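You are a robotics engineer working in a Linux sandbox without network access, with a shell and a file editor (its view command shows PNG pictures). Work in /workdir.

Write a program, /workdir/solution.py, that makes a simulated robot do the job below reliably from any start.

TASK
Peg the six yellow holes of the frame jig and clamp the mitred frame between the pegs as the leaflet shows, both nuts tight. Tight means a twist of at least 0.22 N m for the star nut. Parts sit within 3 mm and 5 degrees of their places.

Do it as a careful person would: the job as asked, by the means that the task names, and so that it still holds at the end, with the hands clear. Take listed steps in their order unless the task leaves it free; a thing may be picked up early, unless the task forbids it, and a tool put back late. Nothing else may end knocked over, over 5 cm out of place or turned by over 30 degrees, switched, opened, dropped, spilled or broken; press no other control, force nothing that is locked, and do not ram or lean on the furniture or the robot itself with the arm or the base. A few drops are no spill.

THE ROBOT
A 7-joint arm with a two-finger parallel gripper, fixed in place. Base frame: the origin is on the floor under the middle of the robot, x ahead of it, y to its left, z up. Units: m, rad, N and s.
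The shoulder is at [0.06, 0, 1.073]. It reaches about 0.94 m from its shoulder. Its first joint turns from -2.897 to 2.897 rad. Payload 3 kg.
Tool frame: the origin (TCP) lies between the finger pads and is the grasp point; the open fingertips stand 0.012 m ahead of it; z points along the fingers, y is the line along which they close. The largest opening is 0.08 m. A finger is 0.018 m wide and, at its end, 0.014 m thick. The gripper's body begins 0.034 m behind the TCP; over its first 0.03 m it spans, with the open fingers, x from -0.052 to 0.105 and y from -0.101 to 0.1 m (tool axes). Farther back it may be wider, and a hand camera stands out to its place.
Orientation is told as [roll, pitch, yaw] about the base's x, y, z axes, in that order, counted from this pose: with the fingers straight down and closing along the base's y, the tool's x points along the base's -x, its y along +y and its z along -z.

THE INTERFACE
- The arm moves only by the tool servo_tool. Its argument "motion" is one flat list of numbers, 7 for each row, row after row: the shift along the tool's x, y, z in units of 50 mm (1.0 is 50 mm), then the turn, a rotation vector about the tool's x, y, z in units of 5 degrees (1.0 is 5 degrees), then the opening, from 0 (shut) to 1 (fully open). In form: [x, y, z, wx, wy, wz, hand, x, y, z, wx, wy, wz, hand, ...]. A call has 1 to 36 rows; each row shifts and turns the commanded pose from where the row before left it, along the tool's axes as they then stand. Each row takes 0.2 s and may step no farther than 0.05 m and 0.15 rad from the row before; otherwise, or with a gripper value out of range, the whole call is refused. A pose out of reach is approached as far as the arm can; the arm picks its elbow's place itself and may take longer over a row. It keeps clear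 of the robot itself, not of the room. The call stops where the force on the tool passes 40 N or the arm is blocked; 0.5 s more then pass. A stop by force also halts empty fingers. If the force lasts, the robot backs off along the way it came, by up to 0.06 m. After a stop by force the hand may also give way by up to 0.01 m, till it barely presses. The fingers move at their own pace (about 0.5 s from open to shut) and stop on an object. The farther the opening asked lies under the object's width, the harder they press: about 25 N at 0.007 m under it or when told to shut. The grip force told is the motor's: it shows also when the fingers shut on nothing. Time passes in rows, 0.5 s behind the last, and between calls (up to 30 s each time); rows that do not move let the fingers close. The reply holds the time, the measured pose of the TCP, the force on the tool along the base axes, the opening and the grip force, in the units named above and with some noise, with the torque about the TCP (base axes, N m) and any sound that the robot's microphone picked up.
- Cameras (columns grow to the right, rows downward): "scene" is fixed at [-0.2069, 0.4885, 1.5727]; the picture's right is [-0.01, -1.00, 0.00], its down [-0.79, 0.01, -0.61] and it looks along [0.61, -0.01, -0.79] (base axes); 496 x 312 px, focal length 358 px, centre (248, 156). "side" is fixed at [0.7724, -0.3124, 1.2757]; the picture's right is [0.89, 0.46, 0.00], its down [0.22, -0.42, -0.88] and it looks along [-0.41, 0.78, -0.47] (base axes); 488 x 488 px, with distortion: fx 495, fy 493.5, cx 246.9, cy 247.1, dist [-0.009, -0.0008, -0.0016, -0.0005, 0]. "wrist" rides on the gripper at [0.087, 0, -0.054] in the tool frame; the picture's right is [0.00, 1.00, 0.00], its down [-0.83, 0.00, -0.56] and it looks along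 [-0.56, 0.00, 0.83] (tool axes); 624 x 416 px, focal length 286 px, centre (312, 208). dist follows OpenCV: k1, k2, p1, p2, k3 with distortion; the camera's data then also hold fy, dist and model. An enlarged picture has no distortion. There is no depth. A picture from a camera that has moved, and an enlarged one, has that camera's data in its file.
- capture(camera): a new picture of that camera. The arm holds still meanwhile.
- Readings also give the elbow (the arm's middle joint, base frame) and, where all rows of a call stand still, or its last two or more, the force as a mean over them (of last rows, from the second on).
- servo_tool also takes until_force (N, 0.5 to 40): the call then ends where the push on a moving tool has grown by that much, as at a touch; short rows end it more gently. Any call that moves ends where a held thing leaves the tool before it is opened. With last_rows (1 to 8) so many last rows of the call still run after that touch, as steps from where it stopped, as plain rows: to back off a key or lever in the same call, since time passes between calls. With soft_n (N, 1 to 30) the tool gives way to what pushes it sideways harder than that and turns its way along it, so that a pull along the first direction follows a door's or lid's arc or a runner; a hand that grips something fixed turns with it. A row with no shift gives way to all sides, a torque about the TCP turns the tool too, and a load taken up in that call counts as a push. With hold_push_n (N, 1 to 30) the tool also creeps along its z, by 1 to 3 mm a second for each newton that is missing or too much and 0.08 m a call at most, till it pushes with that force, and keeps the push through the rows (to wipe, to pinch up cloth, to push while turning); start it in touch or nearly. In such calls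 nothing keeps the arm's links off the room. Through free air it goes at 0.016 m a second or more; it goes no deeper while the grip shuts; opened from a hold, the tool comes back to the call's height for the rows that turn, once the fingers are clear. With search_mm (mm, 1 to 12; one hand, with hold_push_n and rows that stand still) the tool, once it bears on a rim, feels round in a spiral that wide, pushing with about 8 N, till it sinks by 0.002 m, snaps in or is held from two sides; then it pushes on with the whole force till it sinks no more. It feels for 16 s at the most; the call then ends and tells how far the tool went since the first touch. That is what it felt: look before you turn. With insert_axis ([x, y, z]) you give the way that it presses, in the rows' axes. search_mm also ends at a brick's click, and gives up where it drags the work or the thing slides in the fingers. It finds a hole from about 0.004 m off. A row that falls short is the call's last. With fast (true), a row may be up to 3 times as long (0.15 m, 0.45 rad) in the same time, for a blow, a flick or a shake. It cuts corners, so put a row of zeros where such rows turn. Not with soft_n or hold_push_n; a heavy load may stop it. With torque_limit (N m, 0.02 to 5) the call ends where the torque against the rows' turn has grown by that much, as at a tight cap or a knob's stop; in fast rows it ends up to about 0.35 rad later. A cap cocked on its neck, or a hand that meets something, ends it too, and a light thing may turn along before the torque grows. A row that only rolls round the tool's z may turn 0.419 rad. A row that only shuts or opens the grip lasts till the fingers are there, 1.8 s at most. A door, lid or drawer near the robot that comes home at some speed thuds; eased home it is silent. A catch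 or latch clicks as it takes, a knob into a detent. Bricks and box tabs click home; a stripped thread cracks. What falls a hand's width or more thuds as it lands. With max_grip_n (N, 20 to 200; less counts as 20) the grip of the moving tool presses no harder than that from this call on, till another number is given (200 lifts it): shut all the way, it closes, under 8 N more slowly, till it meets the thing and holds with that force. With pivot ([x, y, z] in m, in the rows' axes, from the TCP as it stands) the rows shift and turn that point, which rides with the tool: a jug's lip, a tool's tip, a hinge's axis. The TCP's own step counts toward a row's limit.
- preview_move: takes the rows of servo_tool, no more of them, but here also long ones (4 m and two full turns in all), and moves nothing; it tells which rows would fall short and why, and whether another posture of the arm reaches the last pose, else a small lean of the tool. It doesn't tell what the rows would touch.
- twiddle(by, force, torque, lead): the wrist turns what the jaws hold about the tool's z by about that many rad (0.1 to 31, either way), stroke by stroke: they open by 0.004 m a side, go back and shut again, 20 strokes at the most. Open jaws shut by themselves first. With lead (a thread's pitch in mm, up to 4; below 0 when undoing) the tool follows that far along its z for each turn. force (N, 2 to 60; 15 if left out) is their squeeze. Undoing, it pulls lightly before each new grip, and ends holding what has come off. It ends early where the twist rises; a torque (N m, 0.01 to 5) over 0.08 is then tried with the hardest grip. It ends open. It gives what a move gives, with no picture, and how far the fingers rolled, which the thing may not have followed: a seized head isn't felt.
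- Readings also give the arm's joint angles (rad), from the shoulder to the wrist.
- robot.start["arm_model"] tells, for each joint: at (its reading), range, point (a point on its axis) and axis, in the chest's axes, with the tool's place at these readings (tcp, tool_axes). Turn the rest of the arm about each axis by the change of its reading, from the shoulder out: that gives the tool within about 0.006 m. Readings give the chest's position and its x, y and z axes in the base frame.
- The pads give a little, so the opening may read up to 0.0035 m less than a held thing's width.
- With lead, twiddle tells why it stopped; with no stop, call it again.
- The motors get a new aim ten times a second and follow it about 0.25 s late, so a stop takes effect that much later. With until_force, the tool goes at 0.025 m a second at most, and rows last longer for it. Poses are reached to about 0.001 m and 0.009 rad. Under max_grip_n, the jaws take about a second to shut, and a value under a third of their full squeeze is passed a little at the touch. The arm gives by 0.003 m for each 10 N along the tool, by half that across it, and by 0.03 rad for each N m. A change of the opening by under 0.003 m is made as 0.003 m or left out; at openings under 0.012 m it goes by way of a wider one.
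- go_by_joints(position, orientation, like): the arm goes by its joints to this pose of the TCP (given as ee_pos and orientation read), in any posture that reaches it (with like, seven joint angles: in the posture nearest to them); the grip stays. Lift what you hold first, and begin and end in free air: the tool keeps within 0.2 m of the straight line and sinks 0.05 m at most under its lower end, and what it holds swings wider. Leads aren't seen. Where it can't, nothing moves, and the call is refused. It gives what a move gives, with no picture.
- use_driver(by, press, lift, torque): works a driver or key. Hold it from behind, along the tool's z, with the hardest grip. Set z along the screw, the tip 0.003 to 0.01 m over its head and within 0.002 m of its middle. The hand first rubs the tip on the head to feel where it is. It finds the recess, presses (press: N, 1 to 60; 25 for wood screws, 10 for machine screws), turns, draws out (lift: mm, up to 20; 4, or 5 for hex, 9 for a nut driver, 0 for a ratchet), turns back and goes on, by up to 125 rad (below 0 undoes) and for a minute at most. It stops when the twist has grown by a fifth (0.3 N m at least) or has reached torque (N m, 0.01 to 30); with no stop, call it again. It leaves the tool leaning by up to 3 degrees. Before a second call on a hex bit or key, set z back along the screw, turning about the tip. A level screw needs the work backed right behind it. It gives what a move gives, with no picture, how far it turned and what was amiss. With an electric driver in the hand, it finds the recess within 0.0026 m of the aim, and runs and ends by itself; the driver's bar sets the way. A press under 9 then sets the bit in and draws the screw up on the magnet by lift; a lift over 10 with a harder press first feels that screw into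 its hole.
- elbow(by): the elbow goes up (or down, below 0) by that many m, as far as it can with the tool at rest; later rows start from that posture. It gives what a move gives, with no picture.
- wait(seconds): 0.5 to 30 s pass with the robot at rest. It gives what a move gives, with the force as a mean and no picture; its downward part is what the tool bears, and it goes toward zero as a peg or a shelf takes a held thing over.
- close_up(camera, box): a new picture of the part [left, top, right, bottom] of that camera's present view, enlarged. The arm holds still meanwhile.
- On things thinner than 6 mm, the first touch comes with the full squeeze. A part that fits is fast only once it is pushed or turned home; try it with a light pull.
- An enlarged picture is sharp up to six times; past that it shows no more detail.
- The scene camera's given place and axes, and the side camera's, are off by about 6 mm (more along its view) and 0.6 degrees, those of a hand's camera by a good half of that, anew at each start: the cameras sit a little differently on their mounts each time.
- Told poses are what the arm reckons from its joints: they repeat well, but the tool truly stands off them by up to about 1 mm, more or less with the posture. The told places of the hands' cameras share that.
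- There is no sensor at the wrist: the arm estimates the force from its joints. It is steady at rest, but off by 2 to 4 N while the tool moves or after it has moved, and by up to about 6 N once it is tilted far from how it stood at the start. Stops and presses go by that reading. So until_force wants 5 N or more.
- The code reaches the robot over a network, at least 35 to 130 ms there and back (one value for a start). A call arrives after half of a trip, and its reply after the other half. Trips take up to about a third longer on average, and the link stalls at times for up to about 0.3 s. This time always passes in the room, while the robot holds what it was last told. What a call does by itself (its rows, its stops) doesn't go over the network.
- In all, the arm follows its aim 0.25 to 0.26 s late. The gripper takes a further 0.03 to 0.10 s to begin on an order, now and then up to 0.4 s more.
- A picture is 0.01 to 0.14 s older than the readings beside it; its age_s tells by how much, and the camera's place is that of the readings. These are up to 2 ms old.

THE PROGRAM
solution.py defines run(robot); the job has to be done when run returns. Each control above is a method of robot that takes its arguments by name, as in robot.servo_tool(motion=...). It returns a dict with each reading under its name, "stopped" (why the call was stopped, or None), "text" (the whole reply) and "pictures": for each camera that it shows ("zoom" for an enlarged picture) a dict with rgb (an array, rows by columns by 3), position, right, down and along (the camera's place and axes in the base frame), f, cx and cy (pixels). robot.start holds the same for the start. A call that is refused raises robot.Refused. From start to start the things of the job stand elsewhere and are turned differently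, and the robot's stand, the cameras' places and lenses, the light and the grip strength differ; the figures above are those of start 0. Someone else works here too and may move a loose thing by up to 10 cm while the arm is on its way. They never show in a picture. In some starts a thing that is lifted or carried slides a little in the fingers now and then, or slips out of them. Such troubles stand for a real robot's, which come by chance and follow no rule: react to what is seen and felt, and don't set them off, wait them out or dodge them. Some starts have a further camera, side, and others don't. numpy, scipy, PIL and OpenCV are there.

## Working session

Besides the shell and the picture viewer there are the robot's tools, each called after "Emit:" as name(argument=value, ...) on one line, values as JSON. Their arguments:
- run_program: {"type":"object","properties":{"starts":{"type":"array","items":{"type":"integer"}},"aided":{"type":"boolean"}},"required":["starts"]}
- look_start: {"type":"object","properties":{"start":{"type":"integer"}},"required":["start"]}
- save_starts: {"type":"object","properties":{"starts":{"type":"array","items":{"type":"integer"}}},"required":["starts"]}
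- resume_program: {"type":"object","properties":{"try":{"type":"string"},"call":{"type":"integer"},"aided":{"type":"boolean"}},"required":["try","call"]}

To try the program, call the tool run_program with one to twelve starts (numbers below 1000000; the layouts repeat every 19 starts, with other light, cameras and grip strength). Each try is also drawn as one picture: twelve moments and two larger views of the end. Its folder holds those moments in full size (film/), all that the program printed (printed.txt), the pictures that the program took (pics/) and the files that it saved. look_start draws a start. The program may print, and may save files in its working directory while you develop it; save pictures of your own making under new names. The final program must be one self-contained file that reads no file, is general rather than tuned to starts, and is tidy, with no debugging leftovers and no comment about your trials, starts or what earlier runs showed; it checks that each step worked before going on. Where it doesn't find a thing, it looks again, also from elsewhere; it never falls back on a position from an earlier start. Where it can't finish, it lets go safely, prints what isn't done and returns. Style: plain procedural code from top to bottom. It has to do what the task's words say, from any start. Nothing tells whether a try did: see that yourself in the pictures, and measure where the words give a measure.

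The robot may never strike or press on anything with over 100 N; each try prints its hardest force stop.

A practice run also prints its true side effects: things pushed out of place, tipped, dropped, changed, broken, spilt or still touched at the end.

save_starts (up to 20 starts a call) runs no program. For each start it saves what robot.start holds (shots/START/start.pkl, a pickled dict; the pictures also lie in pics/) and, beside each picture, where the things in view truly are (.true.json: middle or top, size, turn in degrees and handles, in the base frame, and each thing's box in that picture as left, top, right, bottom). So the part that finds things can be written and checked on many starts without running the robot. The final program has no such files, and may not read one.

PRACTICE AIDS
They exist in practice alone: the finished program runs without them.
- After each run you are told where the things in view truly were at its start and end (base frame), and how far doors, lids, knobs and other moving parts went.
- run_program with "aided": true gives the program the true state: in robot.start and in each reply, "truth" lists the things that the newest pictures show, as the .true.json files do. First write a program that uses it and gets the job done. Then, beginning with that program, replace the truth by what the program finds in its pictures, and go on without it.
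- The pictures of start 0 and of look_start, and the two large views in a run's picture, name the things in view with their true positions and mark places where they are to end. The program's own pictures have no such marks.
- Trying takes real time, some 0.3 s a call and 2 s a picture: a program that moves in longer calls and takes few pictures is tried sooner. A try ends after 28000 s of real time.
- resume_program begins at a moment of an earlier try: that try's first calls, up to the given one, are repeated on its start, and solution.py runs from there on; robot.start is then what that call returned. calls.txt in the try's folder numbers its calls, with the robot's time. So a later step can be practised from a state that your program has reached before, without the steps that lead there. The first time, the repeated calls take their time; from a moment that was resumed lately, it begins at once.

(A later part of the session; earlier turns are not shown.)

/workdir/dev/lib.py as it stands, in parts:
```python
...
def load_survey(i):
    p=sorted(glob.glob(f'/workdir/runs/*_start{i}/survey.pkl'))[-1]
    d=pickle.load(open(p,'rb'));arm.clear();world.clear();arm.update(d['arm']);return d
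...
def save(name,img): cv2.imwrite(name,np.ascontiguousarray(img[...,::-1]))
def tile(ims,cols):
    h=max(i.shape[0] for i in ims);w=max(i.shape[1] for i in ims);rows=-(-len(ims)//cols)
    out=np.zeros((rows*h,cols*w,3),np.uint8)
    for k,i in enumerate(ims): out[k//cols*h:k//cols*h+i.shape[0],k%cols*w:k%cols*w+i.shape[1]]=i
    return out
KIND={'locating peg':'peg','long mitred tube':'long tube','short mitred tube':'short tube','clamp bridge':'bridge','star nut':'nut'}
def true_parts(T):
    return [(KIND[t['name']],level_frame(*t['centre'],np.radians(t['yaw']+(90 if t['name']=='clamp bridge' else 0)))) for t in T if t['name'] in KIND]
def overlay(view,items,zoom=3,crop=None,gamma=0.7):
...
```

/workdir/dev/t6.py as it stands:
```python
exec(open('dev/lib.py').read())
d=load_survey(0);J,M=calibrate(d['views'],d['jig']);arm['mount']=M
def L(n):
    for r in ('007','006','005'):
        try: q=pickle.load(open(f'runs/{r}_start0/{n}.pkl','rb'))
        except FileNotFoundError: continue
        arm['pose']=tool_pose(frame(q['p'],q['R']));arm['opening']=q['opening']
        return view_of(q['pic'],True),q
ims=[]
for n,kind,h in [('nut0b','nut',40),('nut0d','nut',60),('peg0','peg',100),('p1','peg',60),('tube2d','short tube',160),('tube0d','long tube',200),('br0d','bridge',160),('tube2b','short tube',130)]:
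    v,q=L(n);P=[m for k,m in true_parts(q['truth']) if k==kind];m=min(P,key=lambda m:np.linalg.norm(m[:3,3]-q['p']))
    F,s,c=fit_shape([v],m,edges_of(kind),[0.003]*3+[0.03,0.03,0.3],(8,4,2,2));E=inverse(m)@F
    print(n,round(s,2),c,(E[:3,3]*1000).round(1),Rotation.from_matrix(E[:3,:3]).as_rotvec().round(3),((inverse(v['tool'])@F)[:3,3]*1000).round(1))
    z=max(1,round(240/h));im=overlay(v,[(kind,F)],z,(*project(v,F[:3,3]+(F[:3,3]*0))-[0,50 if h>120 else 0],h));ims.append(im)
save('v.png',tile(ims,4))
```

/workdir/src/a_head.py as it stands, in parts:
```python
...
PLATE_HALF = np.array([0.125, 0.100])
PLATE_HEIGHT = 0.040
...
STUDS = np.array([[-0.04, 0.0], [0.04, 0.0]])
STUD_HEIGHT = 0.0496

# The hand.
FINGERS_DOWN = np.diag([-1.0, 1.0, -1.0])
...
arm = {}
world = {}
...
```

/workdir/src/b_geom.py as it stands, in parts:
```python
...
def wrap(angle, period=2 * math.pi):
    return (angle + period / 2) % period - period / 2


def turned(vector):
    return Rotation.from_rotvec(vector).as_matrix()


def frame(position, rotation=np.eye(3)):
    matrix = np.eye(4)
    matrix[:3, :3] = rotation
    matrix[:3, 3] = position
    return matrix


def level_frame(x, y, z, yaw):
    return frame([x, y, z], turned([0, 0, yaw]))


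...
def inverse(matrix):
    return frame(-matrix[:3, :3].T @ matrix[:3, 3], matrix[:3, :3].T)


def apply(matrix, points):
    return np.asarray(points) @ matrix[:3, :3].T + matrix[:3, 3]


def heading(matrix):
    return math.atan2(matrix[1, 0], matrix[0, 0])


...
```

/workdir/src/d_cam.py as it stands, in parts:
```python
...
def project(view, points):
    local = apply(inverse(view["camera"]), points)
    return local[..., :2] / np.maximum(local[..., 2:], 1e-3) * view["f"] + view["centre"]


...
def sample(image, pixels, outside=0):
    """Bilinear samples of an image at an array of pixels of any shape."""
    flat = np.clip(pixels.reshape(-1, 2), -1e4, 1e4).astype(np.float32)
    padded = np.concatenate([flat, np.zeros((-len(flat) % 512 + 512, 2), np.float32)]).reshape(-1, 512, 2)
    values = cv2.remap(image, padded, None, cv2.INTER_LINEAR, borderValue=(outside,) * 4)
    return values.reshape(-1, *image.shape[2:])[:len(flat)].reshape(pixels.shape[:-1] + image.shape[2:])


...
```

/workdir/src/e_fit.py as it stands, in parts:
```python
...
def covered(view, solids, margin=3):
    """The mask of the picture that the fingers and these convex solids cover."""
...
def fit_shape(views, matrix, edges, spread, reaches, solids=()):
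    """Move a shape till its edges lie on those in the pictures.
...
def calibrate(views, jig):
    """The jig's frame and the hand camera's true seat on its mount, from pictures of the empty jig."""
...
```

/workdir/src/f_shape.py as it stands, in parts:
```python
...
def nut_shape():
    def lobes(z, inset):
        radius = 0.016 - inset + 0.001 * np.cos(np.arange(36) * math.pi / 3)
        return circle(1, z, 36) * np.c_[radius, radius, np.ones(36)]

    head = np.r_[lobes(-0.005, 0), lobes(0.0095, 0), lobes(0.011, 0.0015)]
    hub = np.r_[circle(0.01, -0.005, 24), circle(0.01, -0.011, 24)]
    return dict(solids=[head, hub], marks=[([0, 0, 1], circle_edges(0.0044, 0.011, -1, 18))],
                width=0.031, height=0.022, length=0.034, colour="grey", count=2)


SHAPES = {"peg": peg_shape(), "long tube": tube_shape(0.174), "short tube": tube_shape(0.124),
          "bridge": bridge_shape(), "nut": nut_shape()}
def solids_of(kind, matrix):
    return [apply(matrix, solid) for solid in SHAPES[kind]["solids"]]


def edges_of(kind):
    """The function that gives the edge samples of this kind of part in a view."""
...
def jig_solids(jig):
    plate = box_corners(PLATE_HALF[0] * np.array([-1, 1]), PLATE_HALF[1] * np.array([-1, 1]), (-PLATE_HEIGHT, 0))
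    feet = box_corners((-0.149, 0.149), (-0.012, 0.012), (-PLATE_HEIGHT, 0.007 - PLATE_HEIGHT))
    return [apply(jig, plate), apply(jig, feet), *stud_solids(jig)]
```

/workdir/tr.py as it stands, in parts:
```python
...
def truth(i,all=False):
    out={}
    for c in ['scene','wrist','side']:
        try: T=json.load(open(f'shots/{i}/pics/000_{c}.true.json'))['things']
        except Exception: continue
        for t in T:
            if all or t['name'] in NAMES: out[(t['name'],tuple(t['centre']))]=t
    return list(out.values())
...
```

View /workdir/v.png

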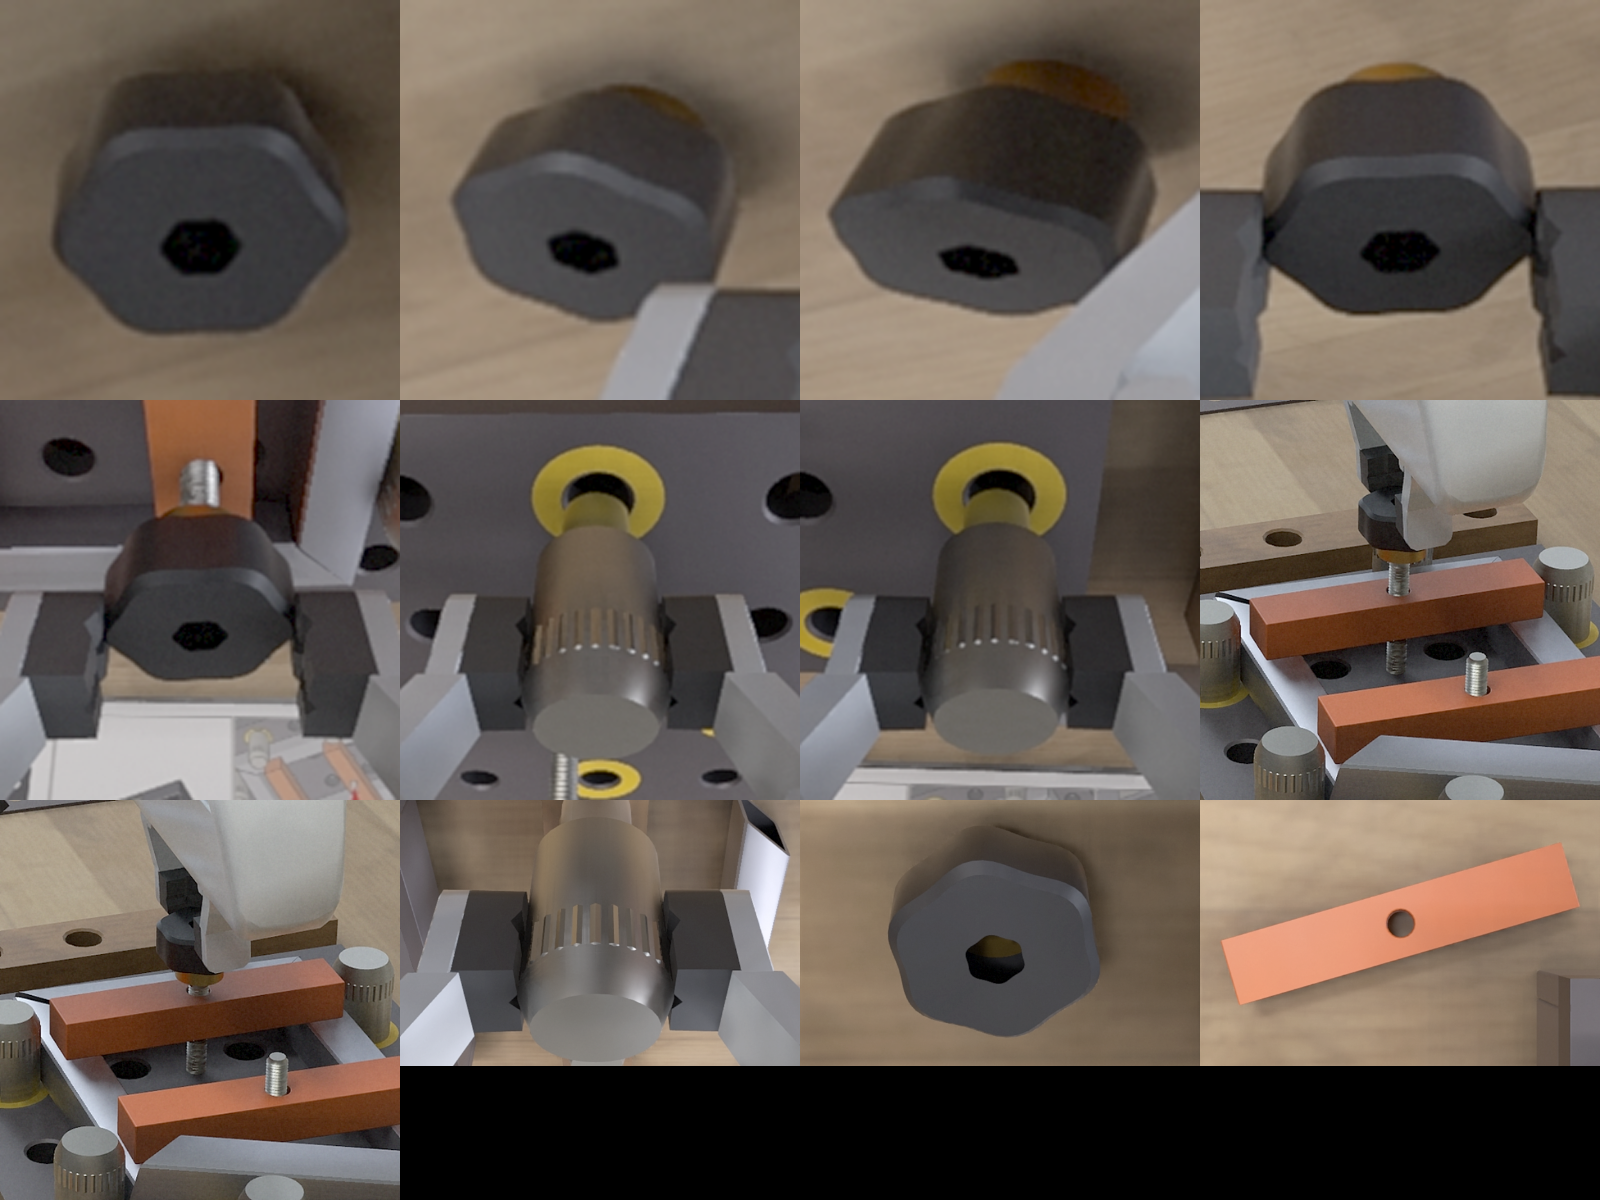

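```bash
cd /workdir; sed -i "s/(90 if t\['name'\]=='clamp bridge' else 0)/(90 if t['name'] in('clamp bridge','star nut') else 0)/" dev/lib.py; sed -i "s/q\['opening'\]/q.get('opening',0.05)/" dev/t6.py; python dev/t6.py
```

```text
nut0b 0.56 123 [-0.7 -0.6  0.6] [-0.007 -0.011 -0.013] [ 2.6  0.3 60.1]
nut0d 0.73 104 [ 2.4 -2.3 -0.9] [ 0.02   0.043 -0.001] [-2.4 -0.7 19.3]
peg0 0.87 120 [ 0.5 -1.3  1.4] [ 0.029 -0.003 -0.014] [ 1.3 -0.6 15.2]Traceback (most recent call last):
  File "/workdir/dev/t6.py", line 11, in <module>
    v,q=L(n);P=[m for k,m in true_parts(q['truth']) if k==kind];m=min(P,key=lambda m:np.linalg.norm(m[:3,3]-q['p']))
                                        ~^^^^^^^^^
KeyError: 'truth'
```

View /workdir/v.png

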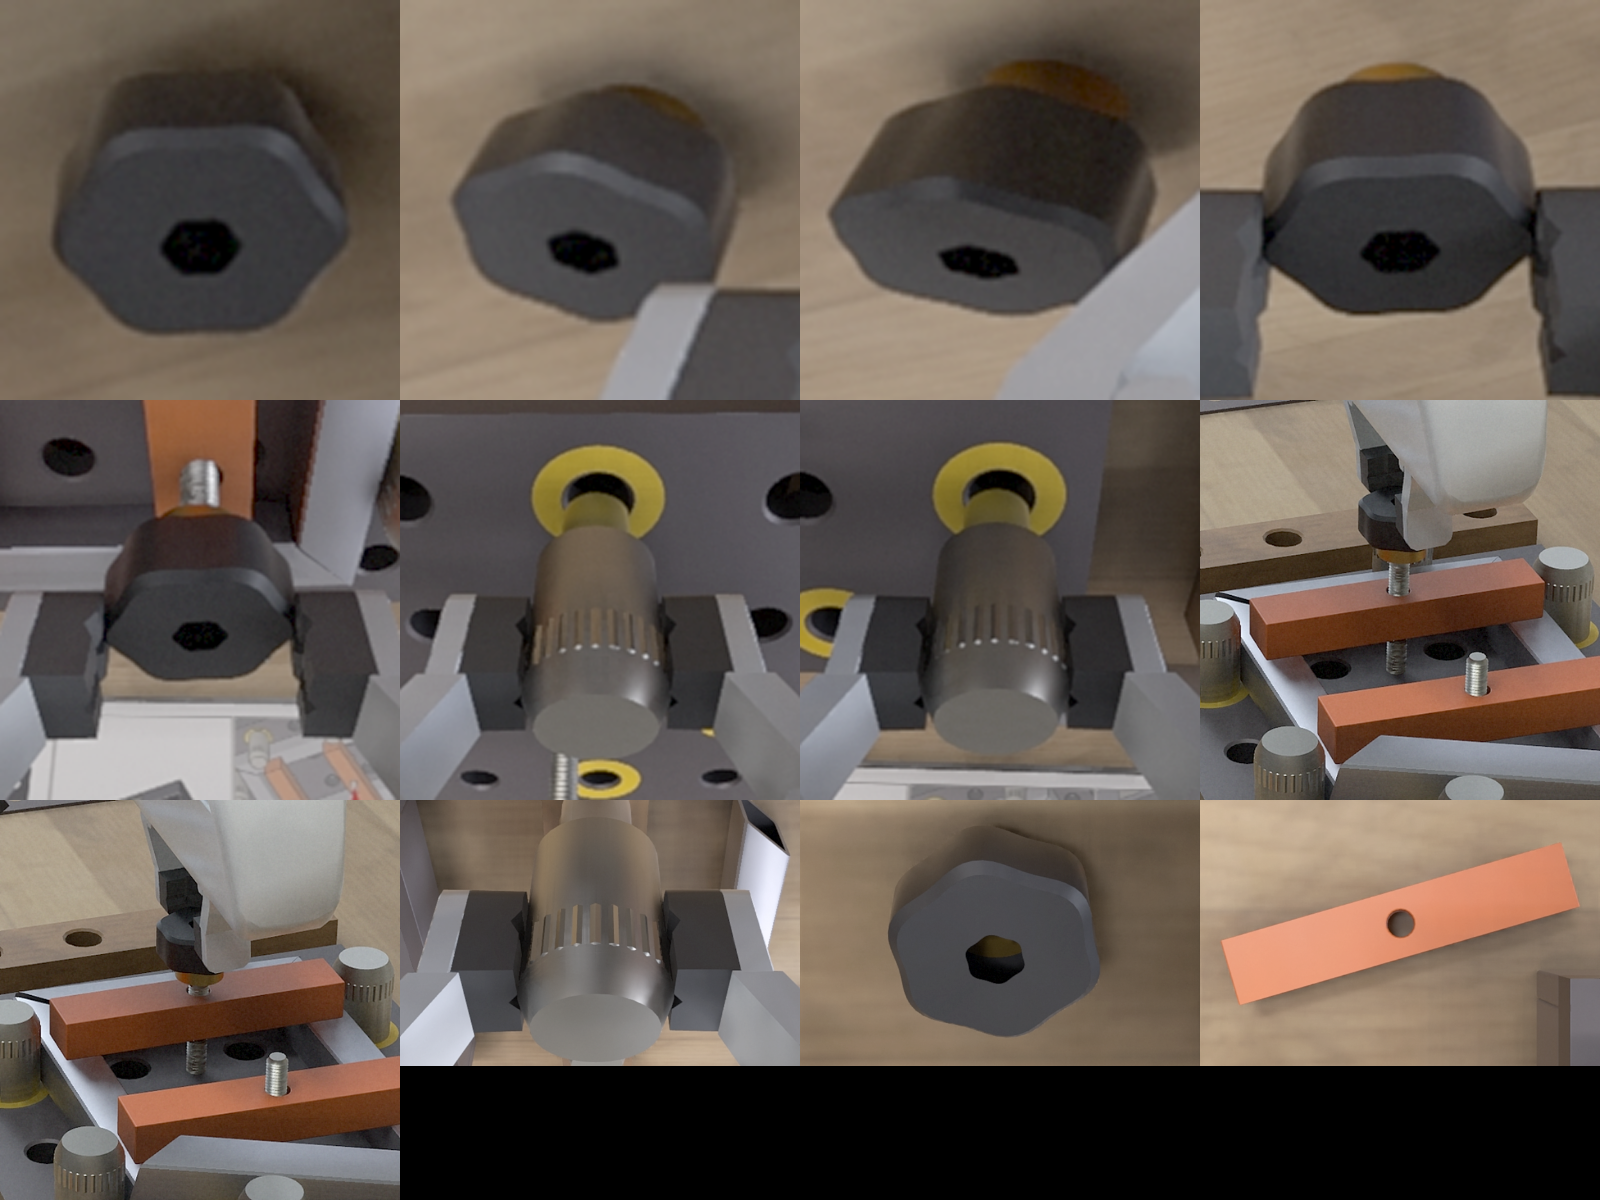

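```bash
cd /workdir; sed -i "s/q\['truth'\]/q.get('truth') or truth(0)/" dev/t6.py; python dev/t6.py
```

```text
nut0b 0.56 123 [-0.7 -0.6  0.6] [-0.007 -0.011 -0.013] [ 2.6  0.3 60.1]
nut0d 0.73 104 [ 2.4 -2.3 -0.9] [ 0.02   0.043 -0.001] [-2.4 -0.7 19.3]
peg0 0.87 120 [ 0.5 -1.3  1.4] [ 0.029 -0.003 -0.014] [ 1.3 -0.6 15.2]
p1 0.58 212 [ 0.4 -2.4  1.5] [0.014 0.012 0.017] [ 2.7  0.1 15.6]
tube2d 0.91 233 [ 0.5 -0.8 -1.1] [-0.019 -0.016  0.006] [-0.4 -0.3 10. ]
tube0d 0.99 247 [-0.5 -0.9 -3. ] [-0.024  0.019 -0.004] [ 0.1 -0.9 10.3]
br0d 0.97 223 [ 0.4  0.1 -0.6] [0.082 0.007 0.003] [ 2.9 -0.1  5.9]
tube2b 0.79 297 [ 3.5  0.3 -5.3] [ 0.053 -0.058  0.012] [-3.2 -0.1 56.2]
```

View /workdir/v.png

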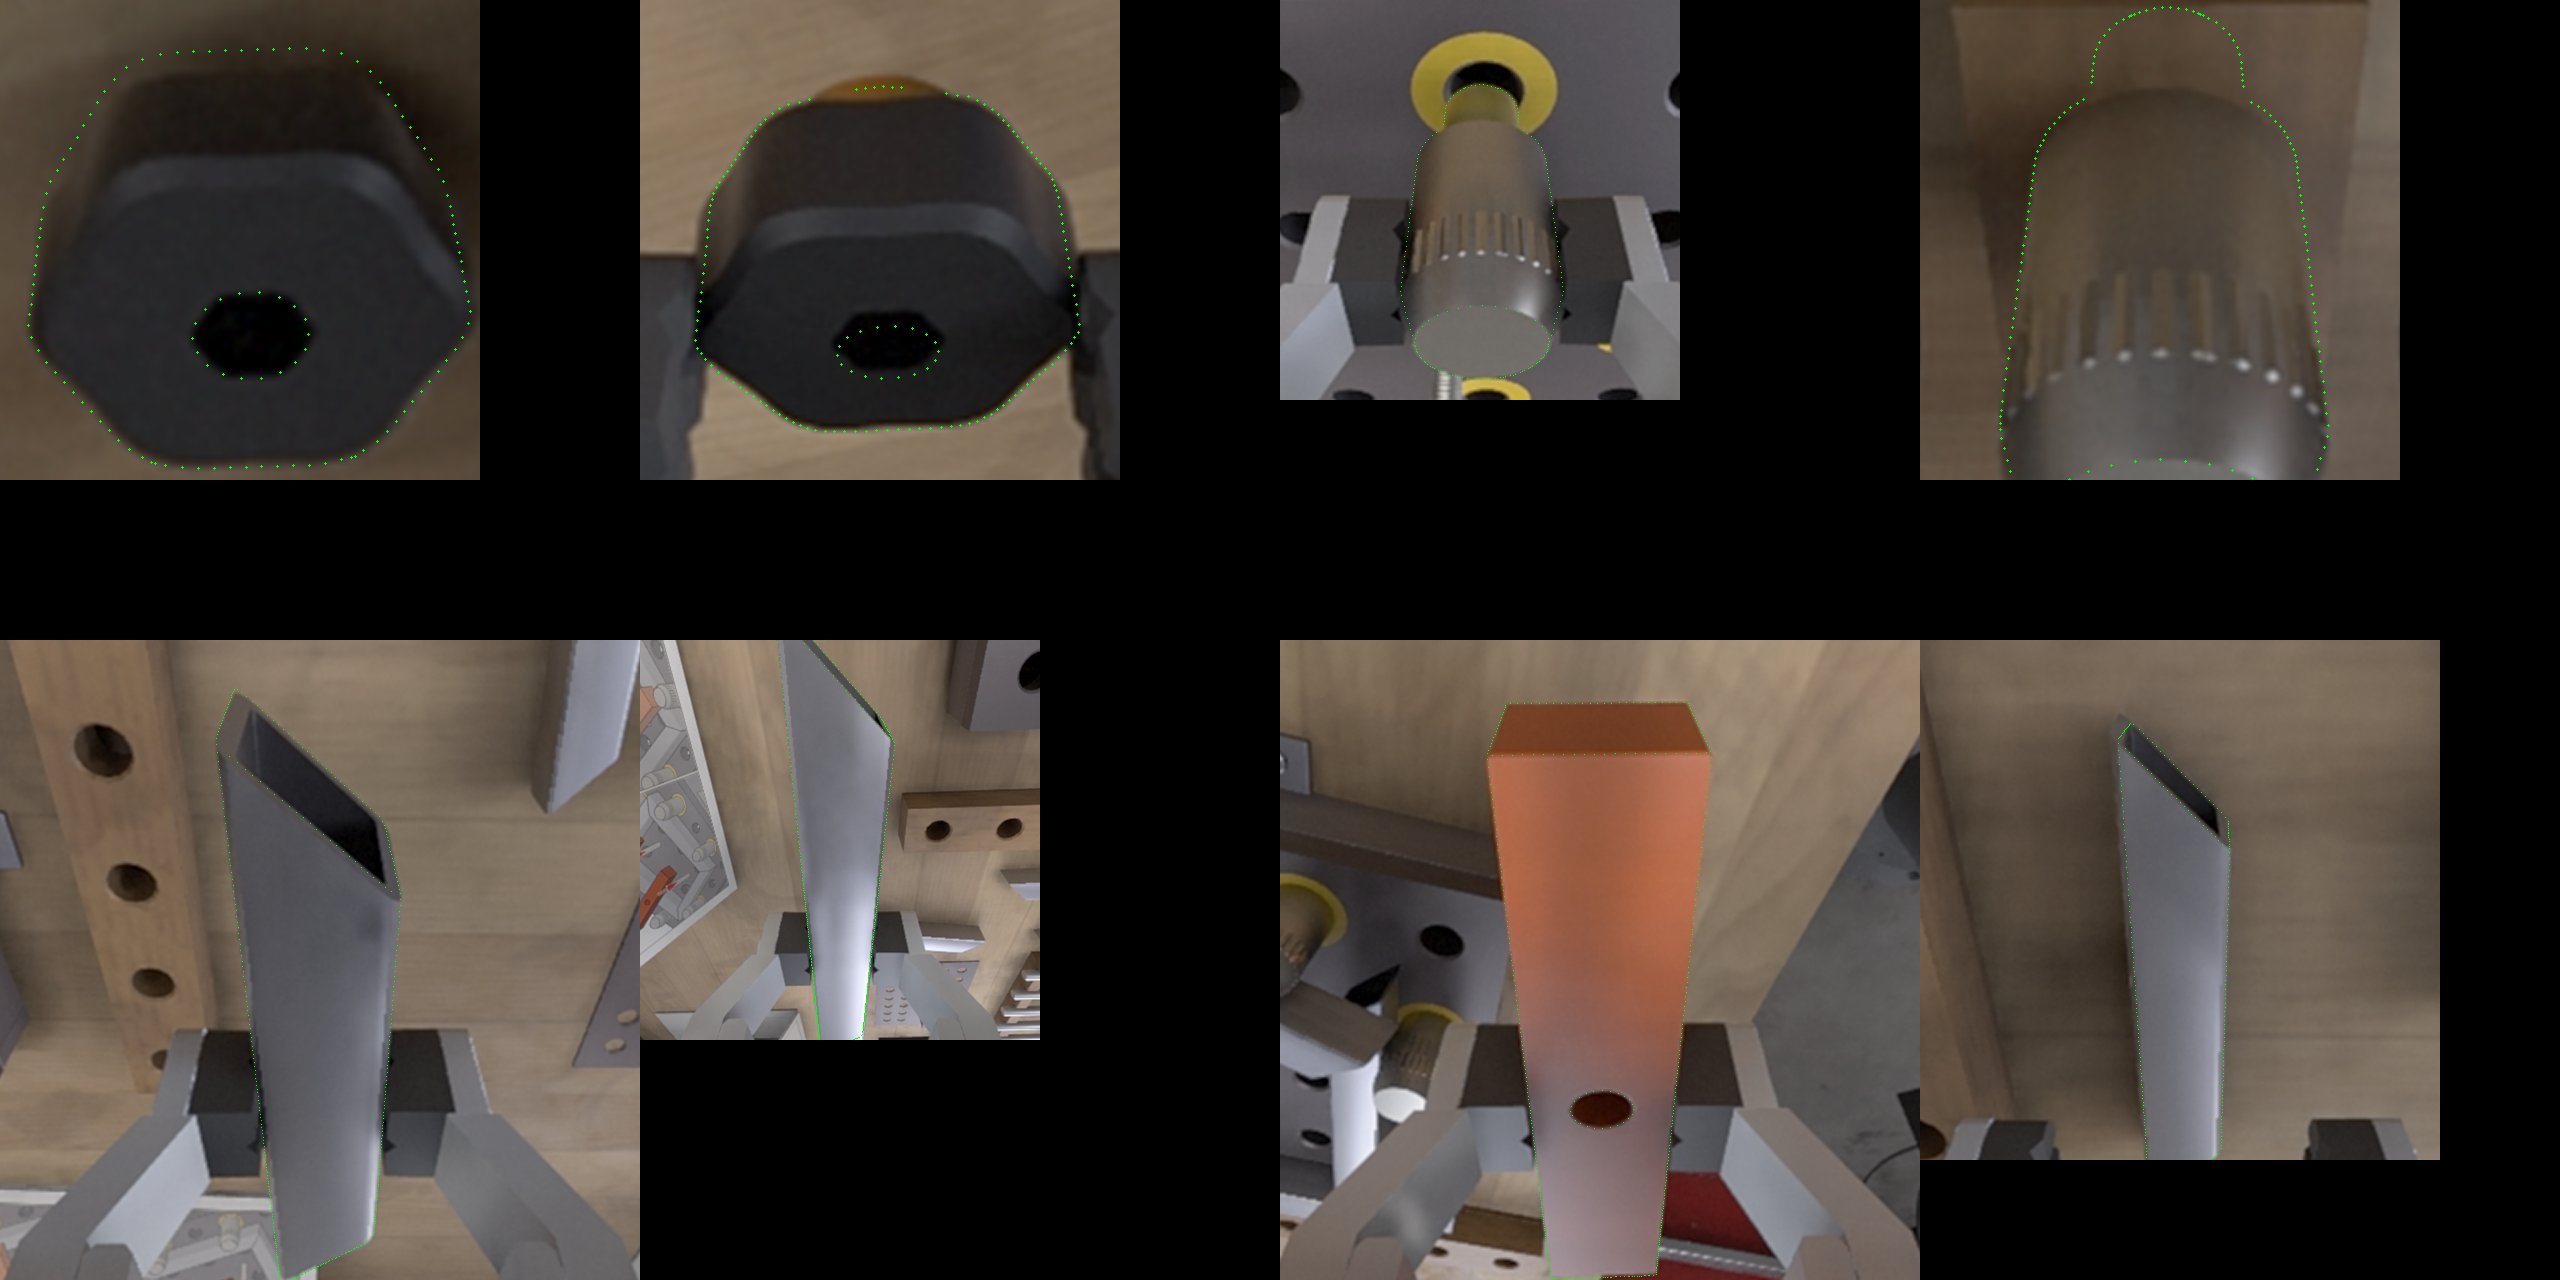

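```bash
cd /workdir; sed -i 's/lobes(-0.005, 0)/lobes(-0.003, 0)/; s/hub = np.r_\[circle(0.01, -0.005, 24), circle(0.01, -0.011, 24)\]/hub = np.r_[circle(0.01, -0.003, 24), circle(0.01, -0.011, 24)]/' src/f_shape.py
cat > src/g_find.py <<'EOF'


# ---------------------------------------------------------------- finding the parts
# A part is a dict: its kind, its frame, and the seat that it has been put in, if any.

def cells():
    """The middles of the map's cells in the jig's frame, at the height of the plate's top."""
    x, y = np.meshgrid(*[np.arange(low, high, CELL) for low, high in zip(MAP_LOW, MAP_HIGH)])
    return np.dstack([x, y, 0 * x])


def to_map(points):
    return (apply(inverse(world["jig"]), points)[..., :2] - MAP_LOW) / CELL


def fill(image, pixels, value=1):
    cv2.fillConvexPoly(image, cv2.convexHull(np.clip(pixels * 8, -30000, 30000).round().astype(np.int32)), value, shift=3)
    return image


def grown(mask, radius):
    return cv2.dilate(mask, cv2.getStructuringElement(cv2.MORPH_ELLIPSE, (2 * round(radius) + 1,) * 2))


def tints(view):
    """Red against blue, green against both, and brightness, all as logarithms."""
    if "tints" not in view:
        red, green, blue = np.log(cv2.GaussianBlur(view["rgb"].astype(np.float32), (0, 0), 0.9) + 4).transpose(2, 0, 1)
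        view["tints"] = np.dstack([red - blue, 2 * green - red - blue, (red + green + blue) / 3])
    return view["tints"]


def learn_wood(views):
    """The bench's colour, from the band round the jig."""
    grid = cells()
    gap = (np.abs(grid[..., :2]) - PLATE_HALF).max(2)
    band = apply(world["jig"], grid[(gap > 0.02) & (gap < 0.1)] - [0, 0, PLATE_HEIGHT])
    seen = [sample(tints(view), project(view, band))[sample(covered(view, []), project(view, band), 1) == 0] for view in views]
    world["wood"] = np.median(np.concatenate(seen), 0).astype(np.float32)


def colour_map(view, colour):
    """How surely each pixel is grey, or orange, and not the wood of the bench."""
    if colour not in view:
        warmth, green, _ = (tints(view) - world["wood"]).transpose(2, 0, 1)
        view["grey"] = np.clip((-warmth / world["wood"][0] - 0.25) / 0.4, 0, 1)
        view["orange"] = np.clip((warmth - 0.15) / 0.25, 0, 1) * np.clip((-green - 0.08) / 0.12, 0, 1)
    return view[colour]


def rack_solids():
    return [world["rack"]] if "rack" in world else []


def known_solids(without=None):
    parts = [solid for part in world["parts"] if part is not without and part["frame"] is not None
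             for solid in solids_of(part["kind"], part["frame"])]
    return jig_solids(world["jig"]) + parts


def top_of(kind, matrix):
    corners = np.concatenate(solids_of(kind, matrix))
    return corners[corners[:, 2] > corners[:, 2].max() - 0.004]


def likeness(views, kind, matrix, solids):
    """How well the top has the part's colour and the surroundings have not, and how many views saw it."""
    scores, weights = [], []
    for view in views:
        blank = np.zeros(view["rgb"].shape[:2], np.uint8)
        scale = view["f"] / np.linalg.norm(matrix[:3, 3] - view["camera"][:3, 3])
        top, whole = fill(blank.copy(), project(view, top_of(kind, matrix))), blank.copy()
        for solid in solids_of(kind, matrix):
            fill(whole, project(view, solid))
        top = cv2.erode(top, np.ones((3, 3), np.uint8)) > 0
        inside = top & (covered(view, [s for s in solids if s[:, 2].max() > matrix[2, 3] + 0.004], 2) == 0)
        around = (grown(whole, 1 + 0.005 * scale) > grown(whole, 1 + 0.001 * scale)) & (covered(view, solids, 2) == 0)
        if inside.sum() > 15 and around.sum() > 15:
            colour = colour_map(view, SHAPES[kind]["colour"])
            other = np.maximum(colour, colour_map(view, "grey"))
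            scores.append(colour[inside].mean() - 2 * other[around].mean())
            weights.append(min(1, inside.sum() / (scale ** 2 * SHAPES[kind]["length"] * 0.014)))
    return (float(np.average(scores, weights=weights)), sum(weights)) if scores else (0.0, 0.0)


def resting_frames(kind, toppled):
    """The ways in which a part can rest on the bench, as frames over the origin of the jig's plate."""
    turns = [[0, 0, 0]]
    if toppled:
        turns = {"peg": [[0, 0, 0], [0, math.pi / 2, 0], [math.pi, 0, 0]], "nut": [[math.pi / 2, 0, 0], [math.pi, 0, 0]],
                 "bridge": [[math.pi / 2, 0, 0]]}.get(kind, [[math.pi / 2, 0, 0], [-math.pi / 2, 0, 0]])
    frames = [frame([0, 0, 0], turned(turn)) for turn in turns]
    floor = (RACK_FLOOR if kind == "peg" and not toppled else 0) - PLATE_HEIGHT
    return [frame([0, 0, floor - np.concatenate(solids_of(kind, matrix))[:, 2].min()], matrix[:3, :3]) for matrix in frames]


def candidates(views, kind, rest, solids, count):
    """Frames at which a level map of the part's colour matches the outline of its top."""
    top = top_of(kind, rest)
    points = apply(world["jig"], cells() + [0, 0, top[:, 2].max()])
    fused = np.full(points.shape[:2], 2, np.float32)
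    for view in views:
        colour = np.where(covered(view, solids, 1), 2, colour_map(view, SHAPES[kind]["colour"])).astype(np.float32)
        fused = np.minimum(fused, sample(colour, project(view, points), 2))
    fused[fused > 1.01] = 0
    size = round(SHAPES[kind]["length"] / 2 / CELL) + 14
    round_top = kind in ("peg", "nut") and abs(rest[2, 2]) > 0.9
    best, best_yaw = np.full(fused.shape, -1, np.float32), np.zeros(fused.shape)
    for yaw in [0] if round_top else np.radians(np.arange(0, 360, 4)):
        turn, blank = level_frame(0, 0, 0, yaw), np.zeros((2 * size + 1,) * 2, np.uint8)
        inside = fill(blank.copy(), apply(turn, top)[:, :2] / CELL + size)
        whole = fill(blank, np.concatenate(solids_of(kind, turn @ rest))[:, :2] / CELL + size)
        around = grown(whole, 5) - grown(whole, 1)
        match = cv2.filter2D(fused, -1, inside / inside.sum() - 1.5 * around / around.sum(), borderType=cv2.BORDER_CONSTANT)
        best_yaw[match > best] = yaw
        best = np.maximum(best, match)
    peaks = np.argwhere((best == ndimage.maximum_filter(best, 11)) & (best > 0.4))
    peaks = sorted(map(tuple, peaks), key=lambda cell: -best[cell])[:count]
    return [world["jig"] @ level_frame(*(MAP_LOW + CELL * np.array(cell[::-1])), 0, best_yaw[cell]) @ rest for cell in peaks]


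def fit_resting(views, kind, matrix, solids, reaches=(4, 2)):
    """Fit a part that rests on something level: it can only slide and turn."""
    level = frame(matrix[:3, 3])
    turn = inverse(level) @ matrix
    solids = [s for s in solids if s[:, 2].max() > matrix[2, 3]]

    def edges(view, now):
        own = edges_of(kind)(view, now @ turn)
        return np.c_[apply(turn, own[:, :3]), own[:, 3:6] @ turn[:3, :3].T, own[:, 6]]

    spin = 1e-6 if kind == "peg" and abs(matrix[2, 2]) > 0.9 else 0.3
    fitted, support, samples = fit_shape(views, level, edges, [0.005, 0.005, 0.0002, 1e-6, 1e-6, spin], reaches, solids)
    return fitted @ turn, support, samples


def views_of(views, matrix):
    """The views that show this place."""
    return [view for view in views if sample(covered(view, []), project(view, matrix[None, :3, 3]), 1)[0] == 0]


def overlap(one, other):
    outlines = [cv2.convexHull(np.concatenate(solids_of(part["kind"], part["frame"]))[:, :2].astype(np.float32))
                for part in (one, other)]
    return cv2.intersectConvexConvex(*outlines)[0] > 0.2 * min(map(cv2.contourArea, outlines))


def missing(kind):
    return SHAPES[kind]["count"] - sum(part["kind"] == kind for part in world["parts"])


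def find_parts(views, toppled=False):
    """Add the missing parts that these views show to the known ones."""
    for kinds in (["peg"], ["bridge"], ["long tube", "short tube"], ["nut"]):
        solids, found = known_solids(), []
        for kind in filter(missing, kinds):
            for rest in resting_frames(kind, toppled):
                for guess in candidates(views, kind, rest, solids, missing(kind) + 4):
                    near = views_of(views, guess)
                    turns = {"nut": (0, 0.35, 0.7), "peg": (0,), "bridge": (0,)}.get(kind, (0, math.pi))
                    fits = [fit_resting(near, kind, frame(guess[:3, 3], turned([0, 0, turn]) @ guess[:3, :3]), solids)
                            for turn in turns] if near else []
                    for matrix, support, _ in fits:
                        score, seen = likeness(near, kind, matrix, solids)
                        world.setdefault('dbg',[]).append((kind,matrix,score,support,seen))
                        if score > 0.55 and support > 0.3 and seen > 0.6:
                            found.append((score + support, dict(kind=kind, frame=matrix, seat=None)))
        for _, part in sorted(found, key=lambda entry: -entry[0]):
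            if missing(part["kind"]) and not any(overlap(part, other) for other in world["parts"]):
                world["parts"].append(part)
EOF
python - <<'EOF'
s=open('/workdir/src/a_head.py').read()
s=s.replace('''# The hand.''','''RACK_FLOOR = 0.006

# The map of the bench, in the jig's frame.
MAP_LOW = np.array([-0.56, -0.32])
MAP_HIGH = np.array([0.56, 0.40])
CELL = 0.002

# The hand.''').replace("STUD_HEIGHT = 0.0496\n\n","STUD_HEIGHT = 0.0496\n")
open('/workdir/src/a_head.py','w').write(s)
EOF
cat >> dev/lib.py <<'EOF'
def setup(i):
    d=load_survey(i);J,M=calibrate(d['views'],d['jig']);arm['mount']=M
    for v in d['views']: v['camera']=v['told']@M
    world.update(jig=J,parts=[]);learn_wood(d['views']);return d['views']
PERIOD={'peg':1e-6,'nut':math.pi/3,'bridge':math.pi}
def compare(kind,m,TP):
    t=min((x for k,x in TP if k==kind),key=lambda x:np.linalg.norm(x[:3,3]-m[:3,3]))
    return np.r_[(m[:3,3]-t[:3,3])*1000,np.degrees(wrap(heading(m)-heading(t),PERIOD.get(kind,2*math.pi)))]
EOF
cat > dev/t7.py <<'EOF'
exec(open('dev/lib.py').read())
for i in map(int,sys.argv[1:]):
    views=setup(i);t=time.time();find_parts(views);TP=true_parts(truth(i%19))
    E=[compare(p['kind'],p['frame'],TP) for p in world['parts']]
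    print(i,len(E),'t',round(time.time()-t,1),'worst',np.abs(E).max(0).round(1),end=' ')
    for kind in SHAPES:
        good=[];bad=[]
        for k,m,sc,su,seen in world['dbg']:
            if k==kind:
                e=compare(k,m,TP);(good if np.abs(e[:2]).max()<4 and abs(e[3])<8 else bad).append((round(sc,2),round(su,2)))
        print('|',kind[:2],'good',np.min(good,0) if good else None,'bad',max(bad,key=sum) if bad else None,end=' ')
    print()
EOF
python dev/t7.py 0 1 2 3 4 5 6 7 8 9
```

```text
0 14 t 4.9 worst [0.5 0.7 0.9 3.1] | pe good [0.8  0.76] bad (0.47, 0.4) | lo good [0.99 0.82] bad (0.9, 0.58) | sh good [0.93 0.76] bad (0.82, 0.75) | br good [0.98 0.72] bad (0.39, 0.28) | nu good [0.94 0.87] bad (0.94, 0.83) 
1 13 t 4.9 worst [0.9 1.4 0.9 1.3] | pe good [0.82 0.8 ] bad (0.48, 0.32) | lo good [0.97 0.79] bad (0.83, 0.47) | sh good [0.84 0.8 ] bad (0.86, 0.74) | br good [0.98 0.83] bad None | nu good [0.91 0.91] bad (0.92, 0.94) 
2 13 t 5.1 worst [2.1 2.7 1.1 6.6] | pe good [0.75 0.75] bad (0.53, 0.46) | lo good [0.84 0.73] bad (0.8, 0.48) | sh good [0.95 0.72] bad (0.8, 0.59) | br good [0.64 0.87] bad None | nu good [0.92 0.84] bad (0.9, 0.71) 
3 14 t 5.3 worst [2.2 1.9 1.8 7.6] | pe good [0.89 0.78] bad (0.51, 0.3) | lo good [0.99 0.76] bad (0.83, 0.56) | sh good [0.95 0.76] bad (0.84, 0.65) | br good [0.69 0.95] bad None | nu good [0.88 0.84] bad (0.89, 0.79) 
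4 14 t 5.0 worst [1.5 1.1 1.  8.1] | pe good [0.84 0.73] bad (0.53, 0.43) | lo good [0.99 0.71] bad (0.88, 0.64) | sh good [0.96 0.68] bad (0.88, 0.67) | br good [0.9  0.88] bad None | nu good [0.93 0.89] bad (0.95, 0.94) 
5 12 t 4.9 worst [509.7 553.7   0.5  85.6] | pe good [0.48 0.74] bad (0.5, 0.32) | lo good [0.97 0.81] bad (0.9, 0.52) | sh good [0.55 0.75] bad (0.78, 0.68) | br good [0.98 0.96] bad None | nu good [0.95 0.91] bad (0.95, 0.88) 
6 13 t 5.4 worst [0.9 0.9 1.  3.9] | pe good [0.85 0.82] bad (0.51, 0.5) | lo good [1.   0.86] bad (0.9, 0.48) | sh good [0.99 0.79] bad (0.79, 0.72) | br good [0.99 0.88] bad None | nu good [0.9  0.85] bad (0.54, 0.45) 
7 14 t 4.9 worst [1.4 1.4 0.9 4.9] | pe good [0.85 0.81] bad (0.53, 0.36) | lo good [0.98 0.87] bad (0.89, 0.6) | sh good [0.92 0.8 ] bad (0.78, 0.73) | br good [0.91 0.92] bad None | nu good [0.91 0.92] bad (0.92, 0.9) 
8 14 t 4.8 worst [0.9 1.  0.7 3. ] | pe good [0.85 0.79] bad (0.5, 0.46) | lo good [0.85 0.76] bad (0.78, 0.48) | sh good [0.62 0.86] bad (0.81, 0.6) | br good [0.93 0.85] bad None | nu good [0.93 0.93] bad (0.93, 0.85) 
9 14 t 4.7 worst [1.3 1.4 0.7 1.9] | pe good [0.76 0.75] bad (0.53, 0.48) | lo good [0.99 0.69] bad (0.83, 0.52) | sh good [0.99 0.71] bad (0.79, 0.58) | br good [0.81 0.85] bad None | nu good [0.87 0.94] bad (0.89, 0.78) 
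```

```bash
cd /workdir; cat > dev/t8.py <<'EOF'
exec(open('dev/lib.py').read())
ims=[]
for i in map(int,sys.argv[1:]):
    views=setup(i);find_parts(views);TP=true_parts(truth(i%19));Ji=inverse(world['jig'])
    for k,m in TP:
        if not any(p['kind']==k and np.linalg.norm(p['frame'][:3,3]-m[:3,3])<0.006 for p in world['parts']):
            near=views_of(views,m);sol=known_solids()
            print(i,k,(Ji@m)[:3,3].round(3),[np.round(likeness([v],k,m,sol),2).tolist() for v in near],[(round(a,2),round(b,2),round(c,1)) for kk,mm,a,b,c in world['dbg'] if kk==k and np.linalg.norm(mm[:3,3]-m[:3,3])<0.02])
            for v in near[:3]:
                u=project(v,m[:3,3]);ims.append(overlay(v,[(k,m)],2,(*u,90)))
if ims: save('v.png',tile(ims,5))
EOF
python dev/t8.py 1 2 5 6
```

```text
1 bridge [-0.008  0.192 -0.032] [[0.5, 1.0], [0.98, 1.0], [0.65, 1.0], [0.36, 1.0], [0.36, 1.0], [0.99, 1.0]] []
2 bridge [ 0.046  0.164 -0.031] [[0.42, 1.0], [0.9, 1.0], [0.2, 1.0], [0.1, 1.0], [0.15, 0.73], [0.88, 1.0]] []
2 nut [ 0.175 -0.038 -0.028] [[0.93, 1.0], [0.8, 1.0], [0.85, 1.0], [0.96, 1.0], [0.9, 1.0], [0.86, 1.0]] [(0.92, 0.84, 6), (0.92, 0.88, 6), (0.9, 0.71, 6)]
5 peg [-0.195 -0.14  -0.008] [[0.43, 1.0], [1.0, 0.93], [-0.06, 0.63]] [(0.48, 0.77, np.float64(2.6))]
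5 short tube [-0.249 -0.135 -0.03 ] [[0.65, 1.0], [1.0, 1.0], [-0.4, 0.57]] [(0.55, 0.75, np.float64(2.6)), (0.44, 0.35, np.float64(2.6))]
5 bridge [ 0.216  0.146 -0.032] [[0.21, 1.0], [0.37, 1.0], [0.01, 1.0], [0.02, 1.0], [0.08, 1.0]] []
5 nut [ 0.19   0.005 -0.029] [[0.99, 1.0], [0.97, 1.0], [0.95, 1.0], [1.0, 1.0], [0.95, 1.0], [0.91, 1.0]] [(0.95, 0.74, 6), (0.96, 0.91, 6), (0.95, 0.92, 6)]
6 bridge [ 0.31   0.123 -0.033] [[0.31, 1.0], [0.65, 1.0], [0.64, 1.0], [0.39, 1.0], [0.33, 0.7]] []
```

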